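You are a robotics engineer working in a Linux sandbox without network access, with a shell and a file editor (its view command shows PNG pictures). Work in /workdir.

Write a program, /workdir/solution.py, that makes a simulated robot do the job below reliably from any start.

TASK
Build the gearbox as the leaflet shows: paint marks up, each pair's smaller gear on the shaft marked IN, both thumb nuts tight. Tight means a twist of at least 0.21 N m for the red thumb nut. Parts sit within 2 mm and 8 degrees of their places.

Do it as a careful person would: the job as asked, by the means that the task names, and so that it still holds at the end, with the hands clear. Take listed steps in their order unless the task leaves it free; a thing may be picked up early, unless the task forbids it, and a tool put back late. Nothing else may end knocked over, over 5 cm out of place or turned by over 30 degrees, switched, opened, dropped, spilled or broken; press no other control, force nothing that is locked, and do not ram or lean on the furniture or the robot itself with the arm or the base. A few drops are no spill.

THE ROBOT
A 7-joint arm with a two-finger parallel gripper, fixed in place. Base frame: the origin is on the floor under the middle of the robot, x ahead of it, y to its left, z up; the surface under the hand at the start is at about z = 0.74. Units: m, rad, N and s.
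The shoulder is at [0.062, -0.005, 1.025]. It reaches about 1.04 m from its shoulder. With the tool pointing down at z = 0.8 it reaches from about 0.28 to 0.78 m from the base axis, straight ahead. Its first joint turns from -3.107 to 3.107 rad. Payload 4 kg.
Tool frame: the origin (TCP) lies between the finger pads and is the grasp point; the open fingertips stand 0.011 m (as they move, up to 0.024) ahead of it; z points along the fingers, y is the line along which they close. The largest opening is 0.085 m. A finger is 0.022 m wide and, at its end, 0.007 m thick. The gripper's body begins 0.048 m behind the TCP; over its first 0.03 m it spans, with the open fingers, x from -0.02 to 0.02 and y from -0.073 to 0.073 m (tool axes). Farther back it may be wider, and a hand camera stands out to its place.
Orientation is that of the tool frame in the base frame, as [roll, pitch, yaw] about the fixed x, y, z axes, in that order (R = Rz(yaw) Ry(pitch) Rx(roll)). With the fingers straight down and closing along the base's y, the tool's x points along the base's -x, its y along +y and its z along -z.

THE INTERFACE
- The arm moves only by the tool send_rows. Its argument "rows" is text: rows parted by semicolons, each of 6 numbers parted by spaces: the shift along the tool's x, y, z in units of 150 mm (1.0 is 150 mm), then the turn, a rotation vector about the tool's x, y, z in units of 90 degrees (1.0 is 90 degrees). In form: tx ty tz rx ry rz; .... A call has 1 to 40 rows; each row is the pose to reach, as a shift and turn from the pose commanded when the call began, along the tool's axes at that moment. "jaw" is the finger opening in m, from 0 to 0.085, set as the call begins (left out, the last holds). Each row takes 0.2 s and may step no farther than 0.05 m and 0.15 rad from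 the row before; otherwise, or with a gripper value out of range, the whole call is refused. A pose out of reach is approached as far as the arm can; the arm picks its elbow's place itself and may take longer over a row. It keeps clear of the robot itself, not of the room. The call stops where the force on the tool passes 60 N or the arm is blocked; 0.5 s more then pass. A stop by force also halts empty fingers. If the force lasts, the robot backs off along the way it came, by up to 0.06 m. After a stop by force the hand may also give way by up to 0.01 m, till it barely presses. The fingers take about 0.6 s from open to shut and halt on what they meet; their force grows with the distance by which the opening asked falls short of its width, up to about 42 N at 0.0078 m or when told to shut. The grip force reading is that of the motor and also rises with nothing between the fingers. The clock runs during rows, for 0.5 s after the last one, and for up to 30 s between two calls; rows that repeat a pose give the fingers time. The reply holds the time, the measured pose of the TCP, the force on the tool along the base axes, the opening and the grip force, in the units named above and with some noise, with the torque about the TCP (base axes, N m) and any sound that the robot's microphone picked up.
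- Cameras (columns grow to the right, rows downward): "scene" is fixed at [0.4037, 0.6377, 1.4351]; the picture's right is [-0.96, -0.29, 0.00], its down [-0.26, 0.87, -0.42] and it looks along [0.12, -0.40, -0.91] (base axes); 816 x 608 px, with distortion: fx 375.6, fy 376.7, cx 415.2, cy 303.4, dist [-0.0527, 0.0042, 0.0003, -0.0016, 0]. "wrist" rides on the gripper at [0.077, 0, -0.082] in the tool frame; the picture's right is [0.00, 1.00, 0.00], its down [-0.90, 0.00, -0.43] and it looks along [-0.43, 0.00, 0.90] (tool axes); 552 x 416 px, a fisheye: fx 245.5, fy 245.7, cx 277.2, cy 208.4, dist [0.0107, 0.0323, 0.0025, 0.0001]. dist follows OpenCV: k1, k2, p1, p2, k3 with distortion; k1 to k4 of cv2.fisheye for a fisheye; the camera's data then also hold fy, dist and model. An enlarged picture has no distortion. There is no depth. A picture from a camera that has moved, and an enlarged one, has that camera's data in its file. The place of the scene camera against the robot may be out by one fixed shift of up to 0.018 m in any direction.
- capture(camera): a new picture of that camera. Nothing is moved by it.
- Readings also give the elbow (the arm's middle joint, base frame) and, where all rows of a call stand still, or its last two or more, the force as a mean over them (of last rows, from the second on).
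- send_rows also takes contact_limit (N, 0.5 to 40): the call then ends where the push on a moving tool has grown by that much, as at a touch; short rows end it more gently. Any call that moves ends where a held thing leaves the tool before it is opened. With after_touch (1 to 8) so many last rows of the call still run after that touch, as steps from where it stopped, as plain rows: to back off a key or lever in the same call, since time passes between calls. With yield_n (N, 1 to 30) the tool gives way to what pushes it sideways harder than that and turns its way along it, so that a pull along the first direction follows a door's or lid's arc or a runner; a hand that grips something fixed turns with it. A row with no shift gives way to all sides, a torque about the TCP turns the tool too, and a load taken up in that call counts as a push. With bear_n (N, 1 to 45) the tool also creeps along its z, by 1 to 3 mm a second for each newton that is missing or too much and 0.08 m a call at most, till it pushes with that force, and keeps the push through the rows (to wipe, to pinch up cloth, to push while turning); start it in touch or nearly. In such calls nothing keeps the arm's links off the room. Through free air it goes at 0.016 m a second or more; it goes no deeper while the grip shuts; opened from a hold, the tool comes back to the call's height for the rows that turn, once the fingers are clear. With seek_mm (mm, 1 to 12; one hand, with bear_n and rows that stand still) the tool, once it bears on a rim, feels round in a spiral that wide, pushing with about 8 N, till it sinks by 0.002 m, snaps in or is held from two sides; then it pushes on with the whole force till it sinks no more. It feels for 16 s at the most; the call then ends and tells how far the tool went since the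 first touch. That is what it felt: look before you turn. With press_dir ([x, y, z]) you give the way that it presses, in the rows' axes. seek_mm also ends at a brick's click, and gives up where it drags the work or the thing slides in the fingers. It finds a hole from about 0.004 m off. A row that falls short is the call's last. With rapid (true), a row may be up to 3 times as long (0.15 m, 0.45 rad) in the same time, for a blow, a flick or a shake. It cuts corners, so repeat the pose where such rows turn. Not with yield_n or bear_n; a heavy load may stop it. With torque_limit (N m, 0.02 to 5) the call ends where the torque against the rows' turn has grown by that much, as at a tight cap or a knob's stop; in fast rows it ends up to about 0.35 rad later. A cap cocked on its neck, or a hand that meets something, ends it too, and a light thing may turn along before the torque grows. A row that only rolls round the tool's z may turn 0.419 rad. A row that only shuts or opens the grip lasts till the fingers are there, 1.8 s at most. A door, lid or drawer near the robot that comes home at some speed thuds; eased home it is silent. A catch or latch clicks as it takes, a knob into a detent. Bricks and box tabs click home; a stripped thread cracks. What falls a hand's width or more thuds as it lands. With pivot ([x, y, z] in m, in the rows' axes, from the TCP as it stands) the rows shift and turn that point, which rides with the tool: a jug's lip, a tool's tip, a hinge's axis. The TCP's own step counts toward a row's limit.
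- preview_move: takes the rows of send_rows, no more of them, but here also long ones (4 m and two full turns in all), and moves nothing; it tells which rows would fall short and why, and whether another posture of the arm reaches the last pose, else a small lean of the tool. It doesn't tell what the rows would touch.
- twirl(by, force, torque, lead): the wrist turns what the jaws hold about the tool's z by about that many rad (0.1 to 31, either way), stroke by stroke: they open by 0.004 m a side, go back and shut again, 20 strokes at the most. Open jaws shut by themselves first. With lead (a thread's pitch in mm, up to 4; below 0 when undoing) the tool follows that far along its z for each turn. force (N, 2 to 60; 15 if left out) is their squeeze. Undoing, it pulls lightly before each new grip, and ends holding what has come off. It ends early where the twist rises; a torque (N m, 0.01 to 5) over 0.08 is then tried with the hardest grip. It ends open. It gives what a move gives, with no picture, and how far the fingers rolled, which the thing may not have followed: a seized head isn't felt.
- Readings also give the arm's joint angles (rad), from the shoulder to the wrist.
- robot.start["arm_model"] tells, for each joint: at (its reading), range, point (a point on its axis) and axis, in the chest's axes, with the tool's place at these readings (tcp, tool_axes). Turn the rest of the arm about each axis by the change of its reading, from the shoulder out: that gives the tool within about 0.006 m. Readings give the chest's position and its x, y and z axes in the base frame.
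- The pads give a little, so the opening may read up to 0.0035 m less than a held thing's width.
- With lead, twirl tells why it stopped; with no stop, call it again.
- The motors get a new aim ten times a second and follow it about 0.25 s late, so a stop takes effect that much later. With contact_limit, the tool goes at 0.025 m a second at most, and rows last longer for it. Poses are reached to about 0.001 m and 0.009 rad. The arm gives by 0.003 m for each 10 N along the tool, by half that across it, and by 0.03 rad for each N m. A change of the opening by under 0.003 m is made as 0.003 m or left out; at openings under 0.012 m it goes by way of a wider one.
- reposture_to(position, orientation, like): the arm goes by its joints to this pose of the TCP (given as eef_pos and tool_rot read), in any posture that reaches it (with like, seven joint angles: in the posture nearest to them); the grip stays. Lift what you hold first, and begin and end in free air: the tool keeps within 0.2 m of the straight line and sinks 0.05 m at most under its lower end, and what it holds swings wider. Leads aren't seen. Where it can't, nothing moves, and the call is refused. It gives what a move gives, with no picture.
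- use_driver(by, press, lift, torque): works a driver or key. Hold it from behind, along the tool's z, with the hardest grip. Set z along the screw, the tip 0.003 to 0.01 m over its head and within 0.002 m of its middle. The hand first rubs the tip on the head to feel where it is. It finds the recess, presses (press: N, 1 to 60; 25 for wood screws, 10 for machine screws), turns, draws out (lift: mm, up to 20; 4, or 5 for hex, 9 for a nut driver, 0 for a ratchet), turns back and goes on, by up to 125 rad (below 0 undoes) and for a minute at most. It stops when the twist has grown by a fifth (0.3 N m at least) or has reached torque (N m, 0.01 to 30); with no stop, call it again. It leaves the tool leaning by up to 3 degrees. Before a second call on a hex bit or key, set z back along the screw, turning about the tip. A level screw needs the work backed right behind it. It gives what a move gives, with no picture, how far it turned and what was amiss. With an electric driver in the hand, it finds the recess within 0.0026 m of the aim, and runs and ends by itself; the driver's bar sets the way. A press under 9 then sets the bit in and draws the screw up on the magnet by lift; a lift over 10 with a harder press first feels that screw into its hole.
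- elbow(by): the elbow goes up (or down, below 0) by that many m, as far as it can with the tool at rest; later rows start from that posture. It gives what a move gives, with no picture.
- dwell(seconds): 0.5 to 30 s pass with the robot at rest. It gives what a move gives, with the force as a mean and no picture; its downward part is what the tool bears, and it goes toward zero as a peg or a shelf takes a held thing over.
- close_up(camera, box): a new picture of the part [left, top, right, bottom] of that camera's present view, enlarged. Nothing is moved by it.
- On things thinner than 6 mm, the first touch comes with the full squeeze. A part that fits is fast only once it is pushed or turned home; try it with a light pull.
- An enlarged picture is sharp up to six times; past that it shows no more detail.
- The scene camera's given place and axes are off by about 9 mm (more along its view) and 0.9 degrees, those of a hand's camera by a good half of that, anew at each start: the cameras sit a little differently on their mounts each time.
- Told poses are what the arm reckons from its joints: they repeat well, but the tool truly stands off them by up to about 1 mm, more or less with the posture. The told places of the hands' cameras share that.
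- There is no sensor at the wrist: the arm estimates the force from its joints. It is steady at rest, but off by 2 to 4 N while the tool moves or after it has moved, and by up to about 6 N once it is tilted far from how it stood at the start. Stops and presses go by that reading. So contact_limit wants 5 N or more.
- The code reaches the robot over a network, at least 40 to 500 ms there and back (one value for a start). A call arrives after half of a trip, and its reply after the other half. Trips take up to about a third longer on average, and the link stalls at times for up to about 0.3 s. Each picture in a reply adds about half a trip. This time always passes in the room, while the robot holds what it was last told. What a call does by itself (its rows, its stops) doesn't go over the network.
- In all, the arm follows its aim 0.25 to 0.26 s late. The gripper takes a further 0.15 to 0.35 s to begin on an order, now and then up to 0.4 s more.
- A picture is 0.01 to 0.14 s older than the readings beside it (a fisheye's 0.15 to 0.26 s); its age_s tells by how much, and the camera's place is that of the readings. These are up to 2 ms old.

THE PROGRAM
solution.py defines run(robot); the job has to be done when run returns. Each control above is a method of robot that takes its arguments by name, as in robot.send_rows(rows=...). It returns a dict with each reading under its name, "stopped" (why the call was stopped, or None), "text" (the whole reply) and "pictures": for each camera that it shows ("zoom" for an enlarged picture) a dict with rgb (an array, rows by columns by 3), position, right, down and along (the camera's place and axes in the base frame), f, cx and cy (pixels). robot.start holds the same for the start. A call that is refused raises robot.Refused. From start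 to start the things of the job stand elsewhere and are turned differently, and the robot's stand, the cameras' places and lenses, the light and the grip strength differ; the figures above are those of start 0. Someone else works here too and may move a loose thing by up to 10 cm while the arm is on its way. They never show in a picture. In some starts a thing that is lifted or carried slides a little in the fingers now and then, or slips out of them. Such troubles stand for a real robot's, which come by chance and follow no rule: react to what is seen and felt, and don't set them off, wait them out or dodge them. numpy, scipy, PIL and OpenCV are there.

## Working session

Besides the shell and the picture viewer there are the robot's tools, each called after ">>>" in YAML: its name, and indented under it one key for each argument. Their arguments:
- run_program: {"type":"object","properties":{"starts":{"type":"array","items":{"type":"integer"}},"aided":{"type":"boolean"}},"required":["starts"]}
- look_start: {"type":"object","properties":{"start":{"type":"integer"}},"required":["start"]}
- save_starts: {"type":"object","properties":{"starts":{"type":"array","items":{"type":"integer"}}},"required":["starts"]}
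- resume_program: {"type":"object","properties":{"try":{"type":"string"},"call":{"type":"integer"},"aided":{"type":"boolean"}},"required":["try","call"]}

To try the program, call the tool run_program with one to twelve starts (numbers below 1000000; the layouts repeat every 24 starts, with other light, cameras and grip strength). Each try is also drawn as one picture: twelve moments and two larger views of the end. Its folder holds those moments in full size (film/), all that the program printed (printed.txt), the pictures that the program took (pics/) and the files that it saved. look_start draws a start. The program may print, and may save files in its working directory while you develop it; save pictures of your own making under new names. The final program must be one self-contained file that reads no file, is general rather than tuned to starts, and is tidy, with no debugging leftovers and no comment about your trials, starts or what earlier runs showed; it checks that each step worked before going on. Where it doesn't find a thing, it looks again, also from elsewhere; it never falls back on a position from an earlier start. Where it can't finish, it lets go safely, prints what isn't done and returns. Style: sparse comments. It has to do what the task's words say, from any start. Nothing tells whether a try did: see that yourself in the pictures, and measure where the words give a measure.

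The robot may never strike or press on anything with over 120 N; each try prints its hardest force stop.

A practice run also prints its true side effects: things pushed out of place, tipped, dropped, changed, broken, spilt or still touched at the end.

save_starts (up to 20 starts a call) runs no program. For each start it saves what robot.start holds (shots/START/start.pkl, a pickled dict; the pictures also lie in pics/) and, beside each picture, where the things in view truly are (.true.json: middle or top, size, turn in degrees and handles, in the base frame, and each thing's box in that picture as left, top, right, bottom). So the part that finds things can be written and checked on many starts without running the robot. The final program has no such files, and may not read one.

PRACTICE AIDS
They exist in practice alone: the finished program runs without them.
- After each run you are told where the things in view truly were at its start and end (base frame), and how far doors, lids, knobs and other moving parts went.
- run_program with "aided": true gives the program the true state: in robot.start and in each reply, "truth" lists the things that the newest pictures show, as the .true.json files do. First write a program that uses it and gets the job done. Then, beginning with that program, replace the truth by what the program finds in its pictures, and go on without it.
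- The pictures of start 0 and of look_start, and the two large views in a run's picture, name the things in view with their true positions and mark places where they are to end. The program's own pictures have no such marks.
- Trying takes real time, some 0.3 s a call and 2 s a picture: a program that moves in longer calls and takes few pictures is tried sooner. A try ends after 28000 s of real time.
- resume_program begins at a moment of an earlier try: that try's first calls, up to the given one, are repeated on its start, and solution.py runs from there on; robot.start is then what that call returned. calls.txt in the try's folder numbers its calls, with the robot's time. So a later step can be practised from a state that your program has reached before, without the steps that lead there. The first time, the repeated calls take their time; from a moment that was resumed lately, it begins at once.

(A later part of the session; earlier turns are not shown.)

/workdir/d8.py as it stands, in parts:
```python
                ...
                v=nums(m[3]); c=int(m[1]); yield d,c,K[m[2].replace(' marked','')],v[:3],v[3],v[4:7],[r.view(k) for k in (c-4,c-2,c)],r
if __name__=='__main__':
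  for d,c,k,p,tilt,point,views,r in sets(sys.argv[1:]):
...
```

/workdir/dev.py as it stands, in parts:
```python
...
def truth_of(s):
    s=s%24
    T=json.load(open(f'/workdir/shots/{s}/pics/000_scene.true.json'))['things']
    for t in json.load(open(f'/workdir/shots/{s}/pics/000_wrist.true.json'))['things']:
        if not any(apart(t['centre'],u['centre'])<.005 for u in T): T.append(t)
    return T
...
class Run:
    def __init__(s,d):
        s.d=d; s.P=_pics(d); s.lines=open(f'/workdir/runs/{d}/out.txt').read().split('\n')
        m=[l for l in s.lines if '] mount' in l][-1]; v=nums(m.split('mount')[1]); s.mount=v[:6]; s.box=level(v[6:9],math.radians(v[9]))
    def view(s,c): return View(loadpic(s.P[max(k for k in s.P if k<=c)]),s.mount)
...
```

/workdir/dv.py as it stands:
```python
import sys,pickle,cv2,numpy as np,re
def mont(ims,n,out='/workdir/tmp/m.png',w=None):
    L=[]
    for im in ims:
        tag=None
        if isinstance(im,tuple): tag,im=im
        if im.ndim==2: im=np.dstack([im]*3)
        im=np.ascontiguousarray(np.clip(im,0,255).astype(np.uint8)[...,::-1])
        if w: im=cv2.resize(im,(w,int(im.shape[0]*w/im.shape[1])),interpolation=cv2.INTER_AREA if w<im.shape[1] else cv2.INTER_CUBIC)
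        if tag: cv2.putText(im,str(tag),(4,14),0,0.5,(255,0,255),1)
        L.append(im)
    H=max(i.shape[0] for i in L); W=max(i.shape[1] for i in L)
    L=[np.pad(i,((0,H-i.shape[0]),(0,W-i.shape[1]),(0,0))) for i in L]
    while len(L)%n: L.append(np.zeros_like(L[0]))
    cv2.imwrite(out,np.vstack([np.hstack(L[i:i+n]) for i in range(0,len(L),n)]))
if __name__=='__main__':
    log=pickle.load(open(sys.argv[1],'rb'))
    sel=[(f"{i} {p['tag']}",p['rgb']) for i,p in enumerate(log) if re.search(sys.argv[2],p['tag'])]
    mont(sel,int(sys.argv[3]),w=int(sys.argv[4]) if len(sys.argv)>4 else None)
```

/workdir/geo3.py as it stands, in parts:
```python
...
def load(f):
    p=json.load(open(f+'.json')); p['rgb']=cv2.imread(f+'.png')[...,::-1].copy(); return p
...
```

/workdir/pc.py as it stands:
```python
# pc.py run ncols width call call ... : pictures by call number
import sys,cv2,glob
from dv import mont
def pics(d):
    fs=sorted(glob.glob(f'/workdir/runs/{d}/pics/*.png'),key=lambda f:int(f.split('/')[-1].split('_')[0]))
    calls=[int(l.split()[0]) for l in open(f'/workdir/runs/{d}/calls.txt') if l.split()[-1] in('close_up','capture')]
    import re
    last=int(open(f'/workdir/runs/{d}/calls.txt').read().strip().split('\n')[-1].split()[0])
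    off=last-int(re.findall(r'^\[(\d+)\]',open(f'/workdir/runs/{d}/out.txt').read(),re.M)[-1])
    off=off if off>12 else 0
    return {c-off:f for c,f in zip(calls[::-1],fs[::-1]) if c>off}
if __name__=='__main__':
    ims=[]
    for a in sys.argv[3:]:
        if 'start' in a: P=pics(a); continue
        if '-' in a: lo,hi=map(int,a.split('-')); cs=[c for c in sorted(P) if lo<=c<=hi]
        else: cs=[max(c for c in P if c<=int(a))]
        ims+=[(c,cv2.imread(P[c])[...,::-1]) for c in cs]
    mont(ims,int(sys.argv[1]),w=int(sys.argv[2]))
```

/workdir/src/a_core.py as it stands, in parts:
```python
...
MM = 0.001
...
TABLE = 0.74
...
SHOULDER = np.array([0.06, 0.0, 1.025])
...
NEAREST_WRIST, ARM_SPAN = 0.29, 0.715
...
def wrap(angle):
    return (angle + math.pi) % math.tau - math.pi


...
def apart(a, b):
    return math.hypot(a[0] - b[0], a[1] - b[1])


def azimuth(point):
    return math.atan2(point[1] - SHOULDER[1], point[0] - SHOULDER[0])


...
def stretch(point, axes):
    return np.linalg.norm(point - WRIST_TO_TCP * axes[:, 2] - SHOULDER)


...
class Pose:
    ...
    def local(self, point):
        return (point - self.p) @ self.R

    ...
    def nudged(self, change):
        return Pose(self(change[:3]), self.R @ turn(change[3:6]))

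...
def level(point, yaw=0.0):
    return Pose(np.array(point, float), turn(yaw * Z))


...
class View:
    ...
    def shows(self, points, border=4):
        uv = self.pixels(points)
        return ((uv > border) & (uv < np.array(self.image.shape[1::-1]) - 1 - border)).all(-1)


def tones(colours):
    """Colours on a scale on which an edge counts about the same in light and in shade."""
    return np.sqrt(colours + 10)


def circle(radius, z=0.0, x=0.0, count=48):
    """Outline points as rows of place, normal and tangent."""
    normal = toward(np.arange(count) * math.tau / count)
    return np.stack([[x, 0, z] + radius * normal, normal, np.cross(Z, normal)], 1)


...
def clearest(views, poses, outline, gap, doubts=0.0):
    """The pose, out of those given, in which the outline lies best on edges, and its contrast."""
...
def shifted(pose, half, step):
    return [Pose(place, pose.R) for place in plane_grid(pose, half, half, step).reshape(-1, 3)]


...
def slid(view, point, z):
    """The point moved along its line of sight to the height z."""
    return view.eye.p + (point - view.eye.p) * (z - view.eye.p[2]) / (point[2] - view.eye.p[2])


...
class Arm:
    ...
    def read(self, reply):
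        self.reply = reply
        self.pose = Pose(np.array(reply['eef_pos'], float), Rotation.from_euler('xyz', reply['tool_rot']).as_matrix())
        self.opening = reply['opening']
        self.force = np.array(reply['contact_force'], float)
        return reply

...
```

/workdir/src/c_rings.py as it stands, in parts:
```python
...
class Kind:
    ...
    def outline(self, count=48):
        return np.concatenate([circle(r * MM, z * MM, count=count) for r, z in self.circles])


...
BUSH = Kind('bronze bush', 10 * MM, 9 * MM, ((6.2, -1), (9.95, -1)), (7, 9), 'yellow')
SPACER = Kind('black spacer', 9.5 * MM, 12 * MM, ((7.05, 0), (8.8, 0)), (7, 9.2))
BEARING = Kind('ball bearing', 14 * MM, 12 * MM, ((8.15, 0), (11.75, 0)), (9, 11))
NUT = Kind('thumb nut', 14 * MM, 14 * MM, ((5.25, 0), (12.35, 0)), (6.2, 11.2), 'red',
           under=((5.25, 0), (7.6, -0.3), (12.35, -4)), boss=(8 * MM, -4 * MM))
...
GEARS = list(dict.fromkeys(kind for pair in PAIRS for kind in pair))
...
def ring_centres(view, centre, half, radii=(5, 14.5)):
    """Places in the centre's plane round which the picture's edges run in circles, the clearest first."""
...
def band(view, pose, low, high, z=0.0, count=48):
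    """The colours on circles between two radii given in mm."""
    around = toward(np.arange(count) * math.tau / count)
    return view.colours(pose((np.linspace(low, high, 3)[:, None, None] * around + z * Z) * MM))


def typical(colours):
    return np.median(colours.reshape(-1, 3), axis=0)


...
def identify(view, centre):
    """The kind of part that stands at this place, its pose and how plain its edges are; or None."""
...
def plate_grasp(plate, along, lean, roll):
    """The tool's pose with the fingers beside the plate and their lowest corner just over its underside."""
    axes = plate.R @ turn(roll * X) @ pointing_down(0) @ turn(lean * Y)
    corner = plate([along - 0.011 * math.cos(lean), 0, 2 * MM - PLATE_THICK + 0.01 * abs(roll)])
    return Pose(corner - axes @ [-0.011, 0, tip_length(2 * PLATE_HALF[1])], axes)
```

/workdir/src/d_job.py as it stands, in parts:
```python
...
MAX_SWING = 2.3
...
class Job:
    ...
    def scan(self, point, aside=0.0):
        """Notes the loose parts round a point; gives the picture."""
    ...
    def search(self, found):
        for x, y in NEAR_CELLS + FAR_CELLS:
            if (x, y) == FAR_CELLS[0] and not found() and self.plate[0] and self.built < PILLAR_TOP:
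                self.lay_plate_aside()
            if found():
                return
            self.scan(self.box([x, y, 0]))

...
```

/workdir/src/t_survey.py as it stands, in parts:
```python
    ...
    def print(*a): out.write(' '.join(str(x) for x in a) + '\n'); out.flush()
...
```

View /workdir/tmp/m.png

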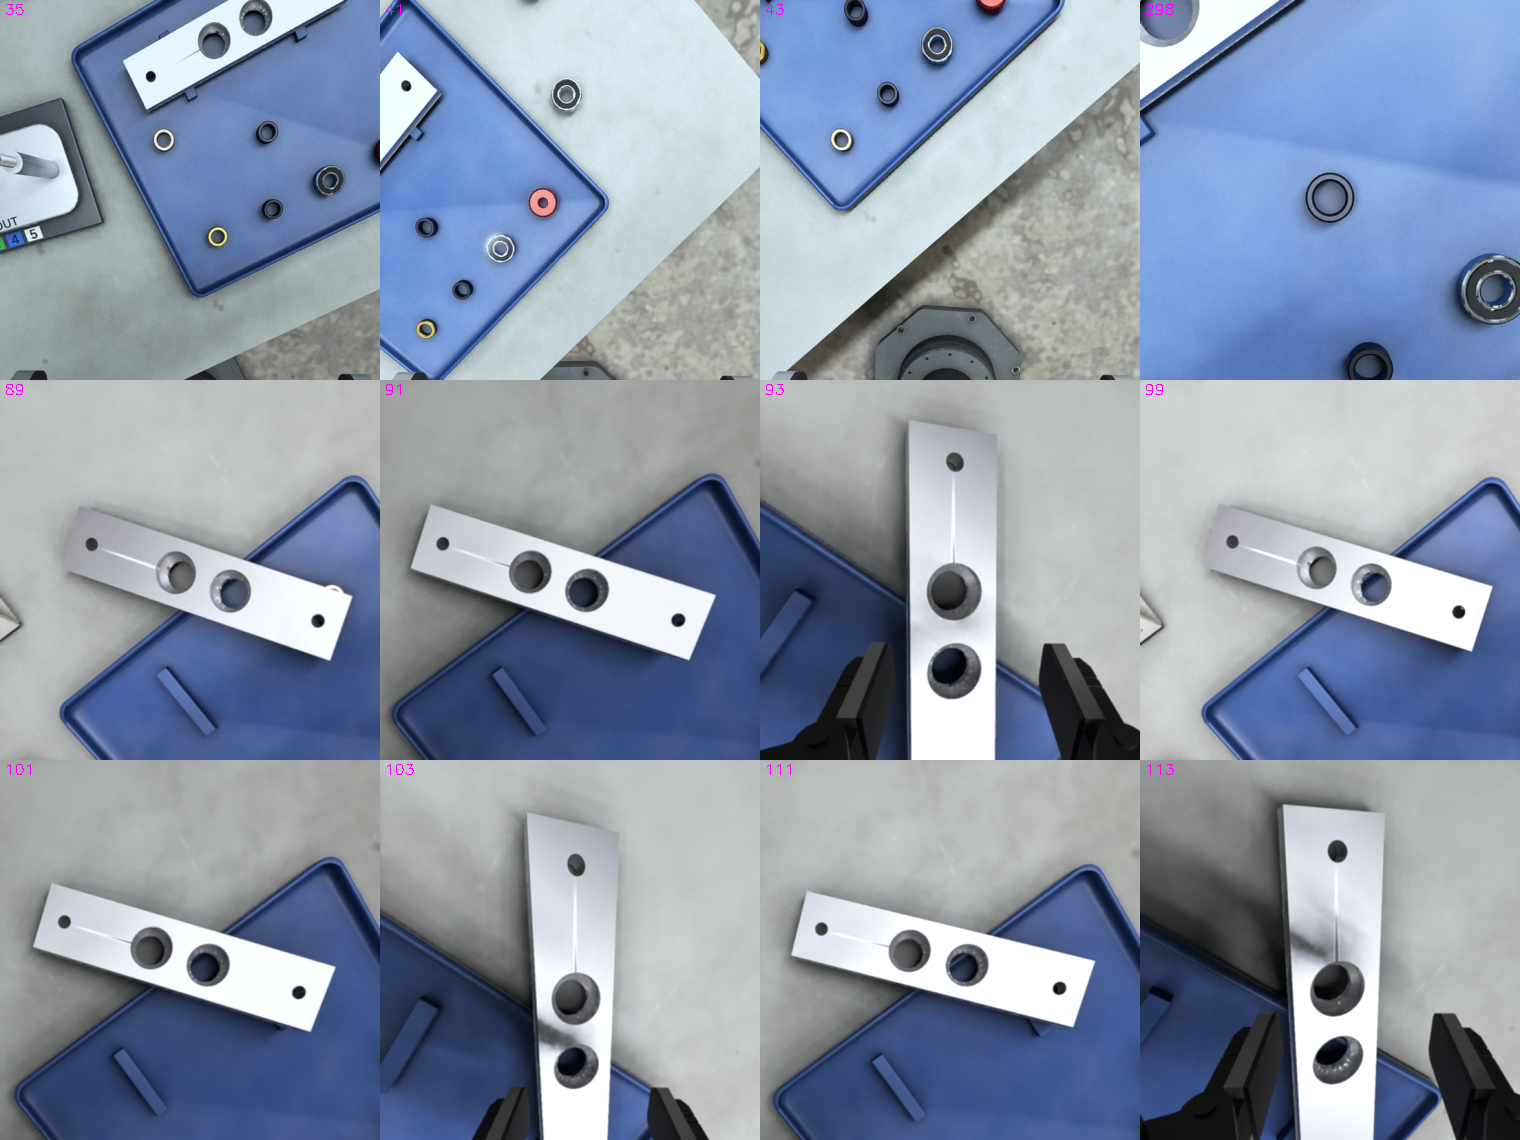

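```bash
cd /workdir && cat > t1.py <<'EOF'
from dev import *
r=Run('033_start16')
for c in (35,41,43):
    v=r.view(c)
    for name,p in (('spacer',[.64,.0945,.754]),('spacer2',[.7044,.1253,.754]),('bush',[.598,.137,.754])):
        p=np.array(p); cs=ring_centres(v,p,.012)
        if not len(cs): print(c,name,'no centre'); continue
        f=identify(v,cs[0]); k=SPACER
        pose,score=clearest([v],shifted(level(cs[0]),2*MM,MM/2),k.outline(24),.6*MM)
        face=np.median(band(v,pose,*k.face),axis=0); col=typical(face)
        around=typical(band(v,pose,1.2*9.5+2,1.2*9.5+5)); beside=np.median(band(v,pose,11,12.5),axis=0)
        print(c,name,f and (f[0].name,round(f[2],2)),'| score',round(score,2),'even',np.mean(np.abs(tones(face)-tones(col)).max(1)<2.5).round(2),col.round(),around.round(),np.mean(np.abs(tones(beside)-tones(around)).max(1)<2).round(2))
print()
for s in range(24):
    T=truth_of(s); P=[t for t in T if t['name']=='bearing plate'][0]
    pl=level(np.array(P['centre'])+.006*Z,math.radians(P['yaw'])); best=[]
    for end in (pl,pl.nudged([0,0,0,0,0,math.pi])):
        if abs(wrap(end.yaw-azimuth(end.p)))>MAX_SWING: continue
        for along,lean,roll in product(np.arange(-50,51,10)*MM,np.arange(0,.8,.1),np.arange(-.45,.46,.05)):
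            t=plate_grasp(end,along,lean,roll)
            if stretch(t.p+.035*Z,t.R)<ARM_SPAN: best.append((round(30*abs(along)+lean+5*abs(roll),2),round(abs(roll),2),round(along,3),round(lean,2)))
    print(s,round(apart(pl.p,SHOULDER),3),round(math.degrees(abs(wrap(2*(pl.yaw-azimuth(pl.p)))/2))),'best',[float(x) for x in min(best)[1:]],'min roll',[float(x) for x in min(best,key=lambda b:(b[1],b[0]))[1:]])
EOF
python3 t1.py; grep -h "plate grasp" runs/*/out.txt | cut -d']' -f2 | sort | uniq | head -30
```

```text
35 spacer None | score 0.88 even 1.0 [44. 54. 75.] [ 96. 120. 167.] 0.73
35 spacer2 None | score 0.95 even 1.0 [57. 66. 87.] [106. 132. 181.] 0.73
35 bush ('bronze bush', np.float32(0.91)) | score 0.97 even 1.0 [183. 191. 132.] [ 89. 112. 157.] 0.75
41 spacer ('black spacer', np.float32(0.81)) | score 0.81 even 0.96 [43. 49. 64.] [114. 147. 206.] 0.81
41 spacer2 None | score 0.87 even 1.0 [57. 70. 90.] [104. 139. 204.] 0.73
41 bush ('bronze bush', np.float32(0.9)) | score 0.9 even 1.0 [192. 173. 106.] [113. 147. 206.] 0.69
43 spacer None | score 0.96 even 1.0 [ 65.  78. 105.] [116. 150. 209.] 0.69
43 spacer2 None | score 0.6 even 0.85 [34. 38. 50.] [106. 139. 199.] 0.48
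43 bush ('bronze bush', np.float32(0.87)) | score 0.97 even 1.0 [210. 214. 204.] [122. 155. 212.] 0.65

0 0.728 54 best [0.0, 0.0, 0.2] min roll [0.0, 0.0, 0.2]
1 0.805 35 best [0.0, 0.0, 0.4] min roll [0.0, 0.0, 0.4]
2 0.709 58 best [0.0, 0.0, 0.1] min roll [0.0, 0.0, 0.1]
3 0.734 60 best [0.0, 0.0, 0.2] min roll [0.0, 0.0, 0.2]
4 0.789 53 best [0.0, 0.0, 0.5] min roll [0.0, 0.0, 0.5]
5 0.761 56 best [0.0, 0.0, 0.4] min roll [0.0, 0.0, 0.4]
6 0.725 27 best [0.0, 0.0, 0.1] min roll [0.0, 0.0, 0.1]
7 0.687 22 best [0.0, 0.0, 0.0] min roll [0.0, 0.0, 0.0]
8 0.735 42 best [0.0, 0.0, 0.2] min roll [0.0, 0.0, 0.2]
9 0.782 48 best [0.0, 0.0, 0.4] min roll [0.0, 0.0, 0.4]
10 0.666 61 best [0.0, 0.0, 0.0] min roll [0.0, 0.0, 0.0]
11 0.765 39 best [0.0, 0.0, 0.3] min roll [0.0, 0.0, 0.3]
12 0.847 34 best [0.0, 0.0, 0.6] min roll [0.0, 0.0, 0.6]
13 0.72 54 best [0.0, 0.0, 0.1] min roll [0.0, 0.0, 0.1]
14 0.802 72 best [0.25, 0.0, 0.2] min roll [0.2, 0.0, 0.5]
15 0.826 52 best [0.05, 0.0, 0.7] min roll [0.0, -0.01, 0.7]
16 0.734 60 best [0.0, 0.0, 0.2] min roll [0.0, 0.0, 0.2]
17 0.812 41 best [0.0, 0.0, 0.5] min roll [0.0, 0.0, 0.5]
18 0.792 43 best [0.0, 0.0, 0.4] min roll [0.0, 0.0, 0.4]
19 0.65 55 best [0.0, 0.0, 0.0] min roll [0.0, 0.0, 0.0]
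20 0.761 56 best [0.0, 0.0, 0.4] min roll [0.0, 0.0, 0.4]
21 0.75 51 best [0.0, 0.0, 0.3] min roll [0.0, 0.0, 0.3]
22 0.804 87 best [0.3, 0.0, 0.0] min roll [0.3, 0.0, 0.0]
23 0.845 24 best [0.0, 0.0, 0.5] min roll [0.0, 0.0, 0.5]
 plate grasp 0.3294 0 0.2 -1.11e-16
 plate grasp 0.4708 0 0.35 -1.11e-16
 plate grasp 0.5038 0 0.4 -1.11e-16
 plate grasp 0.5616 0 0.45 -1.11e-16
 plate grasp 0.5717 0 0 -1.11e-16
 plate grasp 0.6598 0 0.1 -1.11e-16
 plate grasp 0.7067 0 0.4 -1.11e-16
 plate grasp 0.7755 0 0.6 -1.11e-16
 plate grasp 0.8132 0 0.6 -1.11e-16
 plate grasp 0.8524 0 0.5 -1.11e-16
 plate grasp 1.144 0 0.1 -1.11e-16
 plate grasp 2.119 0 0.4 -0.3
 plate grasp 2.944 -0.02 0.15 -0.35
 plate grasp 3.219 0.02 0.15 -0.4
```

```bash
cd /workdir && cat > d10.py <<'EOF'
# recall of scan() over the survey pictures of past runs
from dev import *
from multiprocessing import Pool
K={k.name:k for k in GEARS+[BUSH,SPACER,BEARING,NUT]}
kind_of=lambda n:K.get(n.replace(' marked','').replace('small ball','ball').replace('red thumb','thumb'))
def surveys():
    for d in sorted(os.listdir('runs')):
        if d<'017': continue
        try: L=open(f'runs/{d}/out.txt').read()
        except: continue
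        m=re.search(r'^\[(\d+)\] seen',L,re.M); m0=re.findall(r'^\[(\d+)\] mount',L,re.M)
        if m and m0 and int(m[1])-int(m0[-1])>=24 and open(f'runs/{d}/calls.txt').read().split()[0] in '01': yield d,int(m0[-1]),int(m[1])
def one(a):
    d,lo,hi=a; r=Run(d); s=int(d.split('start')[1]); T=[(kind_of(t['name']),np.array(t['centre'])) for t in truth_of(s) if kind_of(t['name'])]
    out=[]
    for c in [c for c in sorted(r.P) if lo<c<=hi]:
        v=r.view(c); ctr=slid(v,v.eye(0.3*Z),TABLE+.014)
        found=[identify(v,p) for p in ring_centres(v,ctr,.22)[:25] if not (np.abs(r.box.local(p)[:2])<[.11,.06]).all()]
        found=[(f[0].name,f[1].p,float(f[2])) for f in found if f and f[2]>=.6]
        for i,(k,p) in enumerate(T):
            top=p+k.height/2*Z
            if not v.shows(top+circle(32*MM,-5*MM)[:,0]).all(): continue
            hit=[f for f in found if apart(f[1],p)<.008]
            col=None
            if k in (SPACER,BUSH,BEARING):
                kk=BEARING if k is BEARING else SPACER
                pose,sc=clearest([v],shifted(level(top),4*MM,MM/2),k.outline(24),.6*MM)
                col=(typical(band(v,pose,*kk.face)),typical(band(v,pose,1.2*kk.radius/MM+2,1.2*kk.radius/MM+5)),float(sc))
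            out.append((d,c,i,k.name,hit[0][0] if hit else None,col))
        for f in found:
            if all(apart(f[1],p)>.008 for _,p in T): out.append((d,c,-1,'none',f[0],(r.box.local(f[1])/MM).round(),f[2]))
    return out
if __name__=='__main__':
    S=list(surveys()); print(len(S))
    with Pool(2) as p: R=sum(p.map(one,S,1),[])
    pickle.dump(R,open('tmp/recall.pkl','wb'))
    from collections import Counter,defaultdict
    C=defaultdict(Counter); per=defaultdict(list)
    for r in R:
        C[r[3]][r[4]]+=1
        if r[2]>=0: per[r[0],r[2],r[3]].append(r[4]==r[3])
    for k in sorted(C): print(k,dict(C[k]))
    print('weak',[(k,sum(v),len(v)) for k,v in per.items() if sum(v)<=len(v)/2])
EOF
time OMP_NUM_THREADS=1 python3 d10.py 2>&1 | cut -c1-1500
```

```text
10
ball bearing {'ball bearing': 6}
black spacer {'black spacer': 39, None: 9}
bronze bush {'bronze bush': 37, None: 2, 'black spacer': 1}
large blue gear {'large blue gear': 24}
large green gear {'large green gear': 18, None: 1}
large red gear {'large red gear': 18, None: 3}
large yellow gear {'large yellow gear': 20}
none {'ball bearing': 45, 'thumb nut': 34, 'bronze bush': 4, 'black spacer': 3}
small blue gear {'small blue gear': 23}
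small green gear {'small green gear': 19}
small red gear {None: 2, 'small red gear': 22}
small yellow gear {None: 2, 'small yellow gear': 21}
white gear {'white gear': 45, None: 1}
weak [(('028_start10', 4, 'small yellow gear'), 1, 2), (('028_start10', 3, 'large red gear'), 1, 2), (('028_start10', 12, 'black spacer'), 1, 2), (('028_start10', 13, 'black spacer'), 1, 2), (('029_start6', 7, 'large green gear'), 1, 2), (('029_start6', 11, 'white gear'), 1, 2), (('031_start14', 11, 'black spacer'), 1, 2), (('031_start7', 4, 'small yellow gear'), 1, 2), (('031_start7', 13, 'black spacer'), 1, 2), (('033_start14', 11, 'black spacer'), 1, 2), (('033_start16', 1, 'bronze bush'), 1, 2), (('033_start16', 12, 'black spacer'), 1, 3)]
real	0m17.451s
user	0m31.569s
sys	0m2.141s
```

```bash
cd /workdir && sed -i 's/>=24 and/>=8 and/' d10.py && OMP_NUM_THREADS=1 python3 d10.py 2>&1 | cut -c1-300 | head -15; python3 - <<'EOF'
import pickle,numpy as np
R=pickle.load(open('/workdir/tmp/recall.pkl','rb'))
for name in ('black spacer','bronze bush','ball bearing'):
    X=np.array([[r[5][0].max(),np.ptp(r[5][0]),r[5][1].max(),r[5][0].max()/r[5][1].max(),np.ptp(r[5][0])/r[5][0].max(),r[5][2]] for r in R if r[3]==name])
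    print(name,len(X)); print(np.percentile(X,[0,10,50,90,100],axis=0).round(2))
for r in R:
    if r[2]>=0 and r[3]!=r[4]: print(r[:5], r[5] and (r[5][0].round().tolist(),r[5][1].round().tolist(),round(r[5][2],2)))
for r in R:
    if r[2]<0 and r[4] not in('ball bearing','thumb nut'): print(r)
EOF
```

```text
30
ball bearing {'ball bearing': 6}
black spacer {'black spacer': 124, None: 22}
bronze bush {'bronze bush': 119, None: 6, 'black spacer': 1}
large blue gear {'large blue gear': 70, None: 11}
large green gear {'large green gear': 41, None: 13}
large red gear {'large red gear': 49, None: 15}
large yellow gear {'large yellow gear': 54, None: 9}
none {'ball bearing': 152, 'thumb nut': 93, 'bronze bush': 5, 'black spacer': 6}
small blue gear {'small blue gear': 67, None: 3}
small green gear {'small green gear': 55, None: 1}
small red gear {'small red gear': 62, 'thumb nut': 1, None: 9}
small yellow gear {'small yellow gear': 52, None: 10}
white gear {'white gear': 120, None: 16}
weak [(('017_start2', 13, 'black spacer'), 0, 1), (('018_start30', 7, 'large green gear'), 1, 2), (('019_start30', 7, 'large green gear'), 1, 2), (('020_start0', 1, 'bronze bush'), 1, 2), (('020_start0', 5, 'large yellow gear'), 2, 4), (('020_start0', 6, 'small green gear'), 1, 2), (('020_start0', 8
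black spacer 146
[[4.2450e+01 6.8000e-01 1.0447e+02 3.5000e-01 1.0000e-02 7.1000e-01]
 [5.6450e+01 7.6500e+00 1.3447e+02 4.1000e-01 1.1000e-01 8.0000e-01]
 [8.0200e+01 1.5940e+01 1.6426e+02 4.9000e-01 2.1000e-01 8.6000e-01]
 [1.0324e+02 2.7990e+01 1.9725e+02 5.6000e-01 3.1000e-01 9.4000e-01]
 [1.1827e+02 3.5770e+01 2.2088e+02 6.8000e-01 3.7000e-01 9.8000e-01]]
bronze bush 126
[[1.2231e+02 4.5300e+00 9.7690e+01 9.8000e-01 2.0000e-02 8.3000e-01]
 [1.7327e+02 1.3890e+01 1.2646e+02 1.1200e+00 7.0000e-02 8.9000e-01]
 [2.0213e+02 6.1830e+01 1.5371e+02 1.2900e+00 3.1000e-01 9.3000e-01]
 [2.3011e+02 9.9580e+01 1.9284e+02 1.5600e+00 5.2000e-01 9.7000e-01]
 [2.4521e+02 1.1563e+02 2.1154e+02 1.8500e+00 5.7000e-01 9.8000e-01]]
ball bearing 6
[[4.9970e+01 2.7400e+00 1.5965e+02 2.9000e-01 5.0000e-02 7.7000e-01]
 [5.0440e+01 2.8200e+00 1.5989e+02 2.9000e-01 6.0000e-02 7.7000e-01]
 [5.1390e+01 3.4700e+00 1.7818e+02 3.2000e-01 7.0000e-02 8.3000e-01]
 [9.3420e+01 8.0200e+00 1.8682e+02 5.0000e-01 9.0000e-02 9.5000e-01]
 [9.3980e+01 8.3800e+00 1.8701e+02 5.0000e-01 9.0000e-02 9.5000e-01]]
('017_start2', 19, 8, 'small blue gear', None) None
('017_start2', 29, 9, 'large blue gear', None) None
('017_start2', 37, 13, 'black spacer', None) ([70.0, 75.0, 97.0], [113.0, 143.0, 201.0], 0.98)
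('017_start2', 39, 12, 'black spacer', None) ([56.0, 63.0, 81.0], [120.0, 147.0, 196.0], 0.95)
('018_start26', 19, 8, 'small blue gear', None) None
('018_start26', 29, 9, 'large blue gear', None) None
('018_start28', 31, 1, 'bronze bush', None) ([196.0, 195.0, 188.0], [103.0, 123.0, 172.0], 0.96)
('018_start28', 39, 12, 'black spacer', None) ([86.0, 94.0, 117.0], [118.0, 144.0, 195.0], 0.87)
('018_start30', 19, 7, 'large green gear', None) None
('018_start30', 29, 3, 'large red gear', None) None
('019_start28', 31, 1, 'bronze bush', None) ([207.0, 203.0, 192.0], [103.0, 124.0, 173.0], 0.97)
('019_start28', 39, 12, 'black spacer', None) ([81.0, 88.0, 116.0], [117.0, 144.0, 194.0], 0.86)
('019_start30', 19, 7, 'large green gear', None) None
('019_start30', 29, 3, 'large red gear', None) None
('020_start0', 21, 1, 'bronze bush', None) ([202.0, 189.0, 109.0], [91.0, 106.0, 139.0], 0.93)
('020_start0', 37, 5, 'large yellow gear', None) None
('020_start0', 38, 2, 'small red gear', 'thumb nut') None
('020_start0', 38, 3, 'large red gear', None) None
('020_start0', 38, 4, 'small yellow gear', None) None
('020_start0', 38, 5, 'large yellow gear', None) None
('020_start0', 38, 6, 'small green gear', None) None
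('020_start0', 38, 7, 'large green gear', None) None
('020_start0', 38, 8, 'small blue gear', None) None
('020_start5', 18, 4, 'small yellow gear', None) None
('020_start5', 18, 7, 'large green gear', None) None
('020_start5', 20, 3, 'large red gear', None) None
('020_start5', 20, 7, 'large green gear', None) None
('020_start5', 22, 9, 'large blue gear', None) None
('020_start5', 24, 5, 'large yellow gear', None) None
('020_start5', 24, 9, 'large blue gear', None) None
('020_start5', 24, 11, 'white gear', None) None
('020_start5', 26, 3, 'large red gear', None) None
('020_start5', 26, 7, 'large green gear', None) None
('020_start5', 26, 9, 'large blue gear', None) None
('020_start5', 26, 10, 'white gear', None) None
('020_start5', 26, 11, 'white gear', None) None
('020_start5', 28, 2, 'small red gear', None) None
('020_start5', 28, 3, 'large red gear', None) None
('020_start5', 28, 4, 'small yellow gear', None) None
('020_start5', 28, 5, 'large yellow gear', None) None
('020_start5', 28, 7, 'large green gear', None) None
('020_start5', 28, 9, 'large blue gear', None) None
('020_start5', 28, 10, 'white gear', None) None
('020_start5', 28, 11, 'white gear', None) None
('020_start5', 30, 2, 'small red gear', None) None
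('020_start5', 30, 3, 'large red gear', None) None
('020_start5', 30, 4, 'small yellow gear', None) None
('020_start5', 30, 5, 'large yellow gear', None) None
('020_start5', 30, 7, 'large green gear', None) None
('020_start5', 30, 9, 'large blue gear', None) None
('020_start5', 30, 10, 'white gear', None) None
('020_start5', 30, 11, 'white gear', None) None
('020_start5', 32, 2, 'small red gear', None) None
('020_start5', 32, 3, 'large red gear', None) None
('020_start5', 32, 4, 'small yellow gear', None) None
('020_start5', 32, 5, 'large yellow gear', None) None
('020_start5', 32, 7, 'large green gear', None) None
('020_start5', 32, 9, 'large blue gear', None) None
('020_start5', 32, 10, 'white gear', None) None
('020_start5', 32, 11, 'white gear', None) None
('020_start5', 34, 2, 'small red gear', None) None
('020_start5', 34, 3, 'large red gear', None) None
('020_start5', 34, 4, 'small yellow gear', None) None
('020_start5', 34, 5, 'large yellow gear', None) None
('020_start5', 34, 7, 'large green gear', None) None
('020_start5', 34, 9, 'large blue gear', None) None
('020_start5', 34, 10, 'white gear', None) None
('020_start5', 34, 11, 'white gear', None) None
('020_start5', 36, 2, 'small red gear', None) None
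('020_start5', 36, 3, 'large red gear', None) None
('020_start5', 36, 4, 'small yellow gear', None) None
('020_start5', 36, 5, 'large yellow gear', None) None
('020_start5', 36, 7, 'large green gear', None) None
('020_start5', 36, 9, 'large blue gear', None) None
('020_start5', 36, 10, 'white gear', None) None
('020_start5', 36, 11, 'white gear', None) None
('020_start5', 38, 2, 'small red gear', None) None
('020_start5', 38, 3, 'large red gear', None) None
('020_start5', 38, 5, 'large yellow gear', None) None
('020_start5', 38, 7, 'large green gear', None) None
('020_start5', 38, 9, 'large blue gear', None) None
('020_start5', 38, 10, 'white gear', None) None
('020_start5', 38, 11, 'white gear', None) None
('021_start0', 39, 1, 'bronze bush', None) ([222.0, 205.0, 116.0], [92.0, 107.0, 138.0], 0.93)
('022_start10', 18, 2, 'small red gear', None) None
('022_start10', 20, 4, 'small yellow gear', None) None
('022_start10', 26, 3, 'large red gear', None) None
('022_start10', 36, 13, 'black spacer', None) ([47.0, 56.0, 74.0], [59.0, 86.0, 138.0], 0.79)
('022_start10', 38, 12, 'black spacer', None) ([68.0, 78.0, 96.0], [97.0, 124.0, 176.0], 0.77)
('022_start11', 31, 13, 'black spacer', None) ([71.0, 73.0, 90.0], [104.0, 117.0, 151.0], 0.89)
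('022_start8', 33, 13, 'black spacer', None) ([56.0, 63.0, 86.0], [112.0, 131.0, 185.0], 0.91)
('022_start8', 41, 12, 'black spacer', None) ([58.0, 64.0, 82.0], [96.0, 117.0, 171.0], 0.92)
('025_start11', 31, 13, 'black spacer', None) ([72.0, 75.0, 85.0], [104.0, 116.0, 150.0], 0.94)
('025_start28', 31, 13, 'black spacer', None) ([83.0, 93.0, 112.0], [108.0, 130.0, 179.0], 0.83)
('025_start28', 37, 12, 'black spacer', None) ([67.0, 75.0, 94.0], [119.0, 146.0, 202.0], 0.84)
('025_start28', 39, 12, 'black spacer', None) ([83.0, 92.0, 114.0], [117.0, 143.0, 194.0], 0.85)
('028_start10', 20, 2, 'small red gear', None) None
('028_start10', 22, 4, 'small yellow gear', None) None
('028_start10', 28, 3, 'large red gear', None) None
('028_start10', 40, 13, 'black spacer', None) ([49.0, 60.0, 78.0], [62.0, 89.0, 142.0], 0.82)
('028_start10', 42, 12, 'black spacer', None) ([53.0, 62.0, 84.0], [101.0, 130.0, 182.0], 0.77)
('029_start4', 42, 1, 'bronze bush', None) ([210.0, 202.0, 155.0], [121.0, 142.0, 183.0], 0.95)
('029_start4', 42, 13, 'black spacer', None) ([63.0, 67.0, 76.0], [116.0, 138.0, 179.0], 0.89)
('029_start6', 21, 7, 'large green gear', None) None
('029_start6', 31, 3, 'large red gear', None) None
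('029_start6', 31, 11, 'white gear', None) None
('031_start14', 43, 11, 'black spacer', None) ([78.0, 83.0, 102.0], [117.0, 136.0, 187.0], 0.85)
('031_start7', 21, 2, 'small red gear', None) None
('031_start7', 23, 4, 'small yellow gear', None) None
('031_start7', 43, 13, 'black spacer', None) ([69.0, 76.0, 89.0], [122.0, 144.0, 185.0], 0.89)
('033_start14', 43, 11, 'black spacer', None) ([82.0, 86.0, 105.0], [117.0, 137.0, 188.0], 0.84)
('033_start16', 35, 1, 'bronze bush', None) ([186.0, 193.0, 185.0], [103.0, 124.0, 165.0], 0.91)
('033_start16', 35, 13, 'black spacer', None) ([69.0, 79.0, 99.0], [106.0, 132.0, 180.0], 0.9)
('033_start16', 41, 12, 'black spacer', None) ([61.0, 70.0, 90.0], [115.0, 148.0, 207.0], 0.86)
('033_start16', 43, 0, 'bronze bush', 'black spacer') ([237.0, 244.0, 224.0], [123.0, 155.0, 212.0], 0.89)
('033_start16', 43, 12, 'black spacer', None) ([74.0, 86.0, 110.0], [116.0, 150.0, 209.0], 0.94)
('033_start17', 31, 3, 'large red gear', None) None
('018_start25', 33, -1, 'none', 'bronze bush', array([162., 197.,  -1.]), 0.6068056225776672)
('019_start28', 33, -1, 'none', 'black spacer', array([112., 195.,   1.]), 0.6629610657691956)
('020_start0', 38, -1, 'none', 'black spacer', array([-184.,  -76.,    1.]), 0.6877567768096924)
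('025_start28', 33, -1, 'none', 'black spacer', array([112., 195.,   2.]), 0.6590785980224609)
('029_start4', 36, -1, 'none', 'bronze bush', array([111., 197.,  -2.]), 0.6187668442726135)
('029_start4', 36, -1, 'none', 'bronze bush', array([152., 198.,  -2.]), 0.6264341473579407)
('031_start7', 37, -1, 'none', 'black spacer', array([284.,  22.,   1.]), 0.6022796034812927)
('033_start15', 33, -1, 'none', 'black spacer', array([  9., 189.,   1.]), 0.6788899302482605)
('033_start15', 33, -1, 'none', 'bronze bush', array([-56., 184.,  -2.]), 0.6258813142776489)
('033_start15', 33, -1, 'none', 'black spacer', array([-15., 187.,   1.]), 0.7265793681144714)
('033_start17', 33, -1, 'none', 'bronze bush', array([ 66., 185.,  -2.]), 0.6032348871231079)
```

```bash
cd /workdir && ls && wc -l src/*
```

```text
__pycache__
d1.py
d10.py
d2.py
d3.py
d4.py
d5.py
d6.py
d7.py
d8.py
d9.py
dev.py
dv.py
e1.py
ed.py
ev.sh
geo0.py
geo1.py
geo2.py
geo3.py
lib0.py
mk.sh
mont.py
p.py
pc.py
pics
pv.py
runs
shots
solution.py
src
start0
t1.py
tmp
vis0.py
  433 src/a_core.py
   83 src/b_gearbox.py
  193 src/c_rings.py
  144 src/c_strays.py
  748 src/d_job.py
   48 src/t_drop.py
   28 src/t_fall.py
   24 src/t_h.py
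   30 src/t_slip.py
   36 src/t_survey.py
    8 src/t_x.py
   33 src/z_debug.py
 1808 total
```

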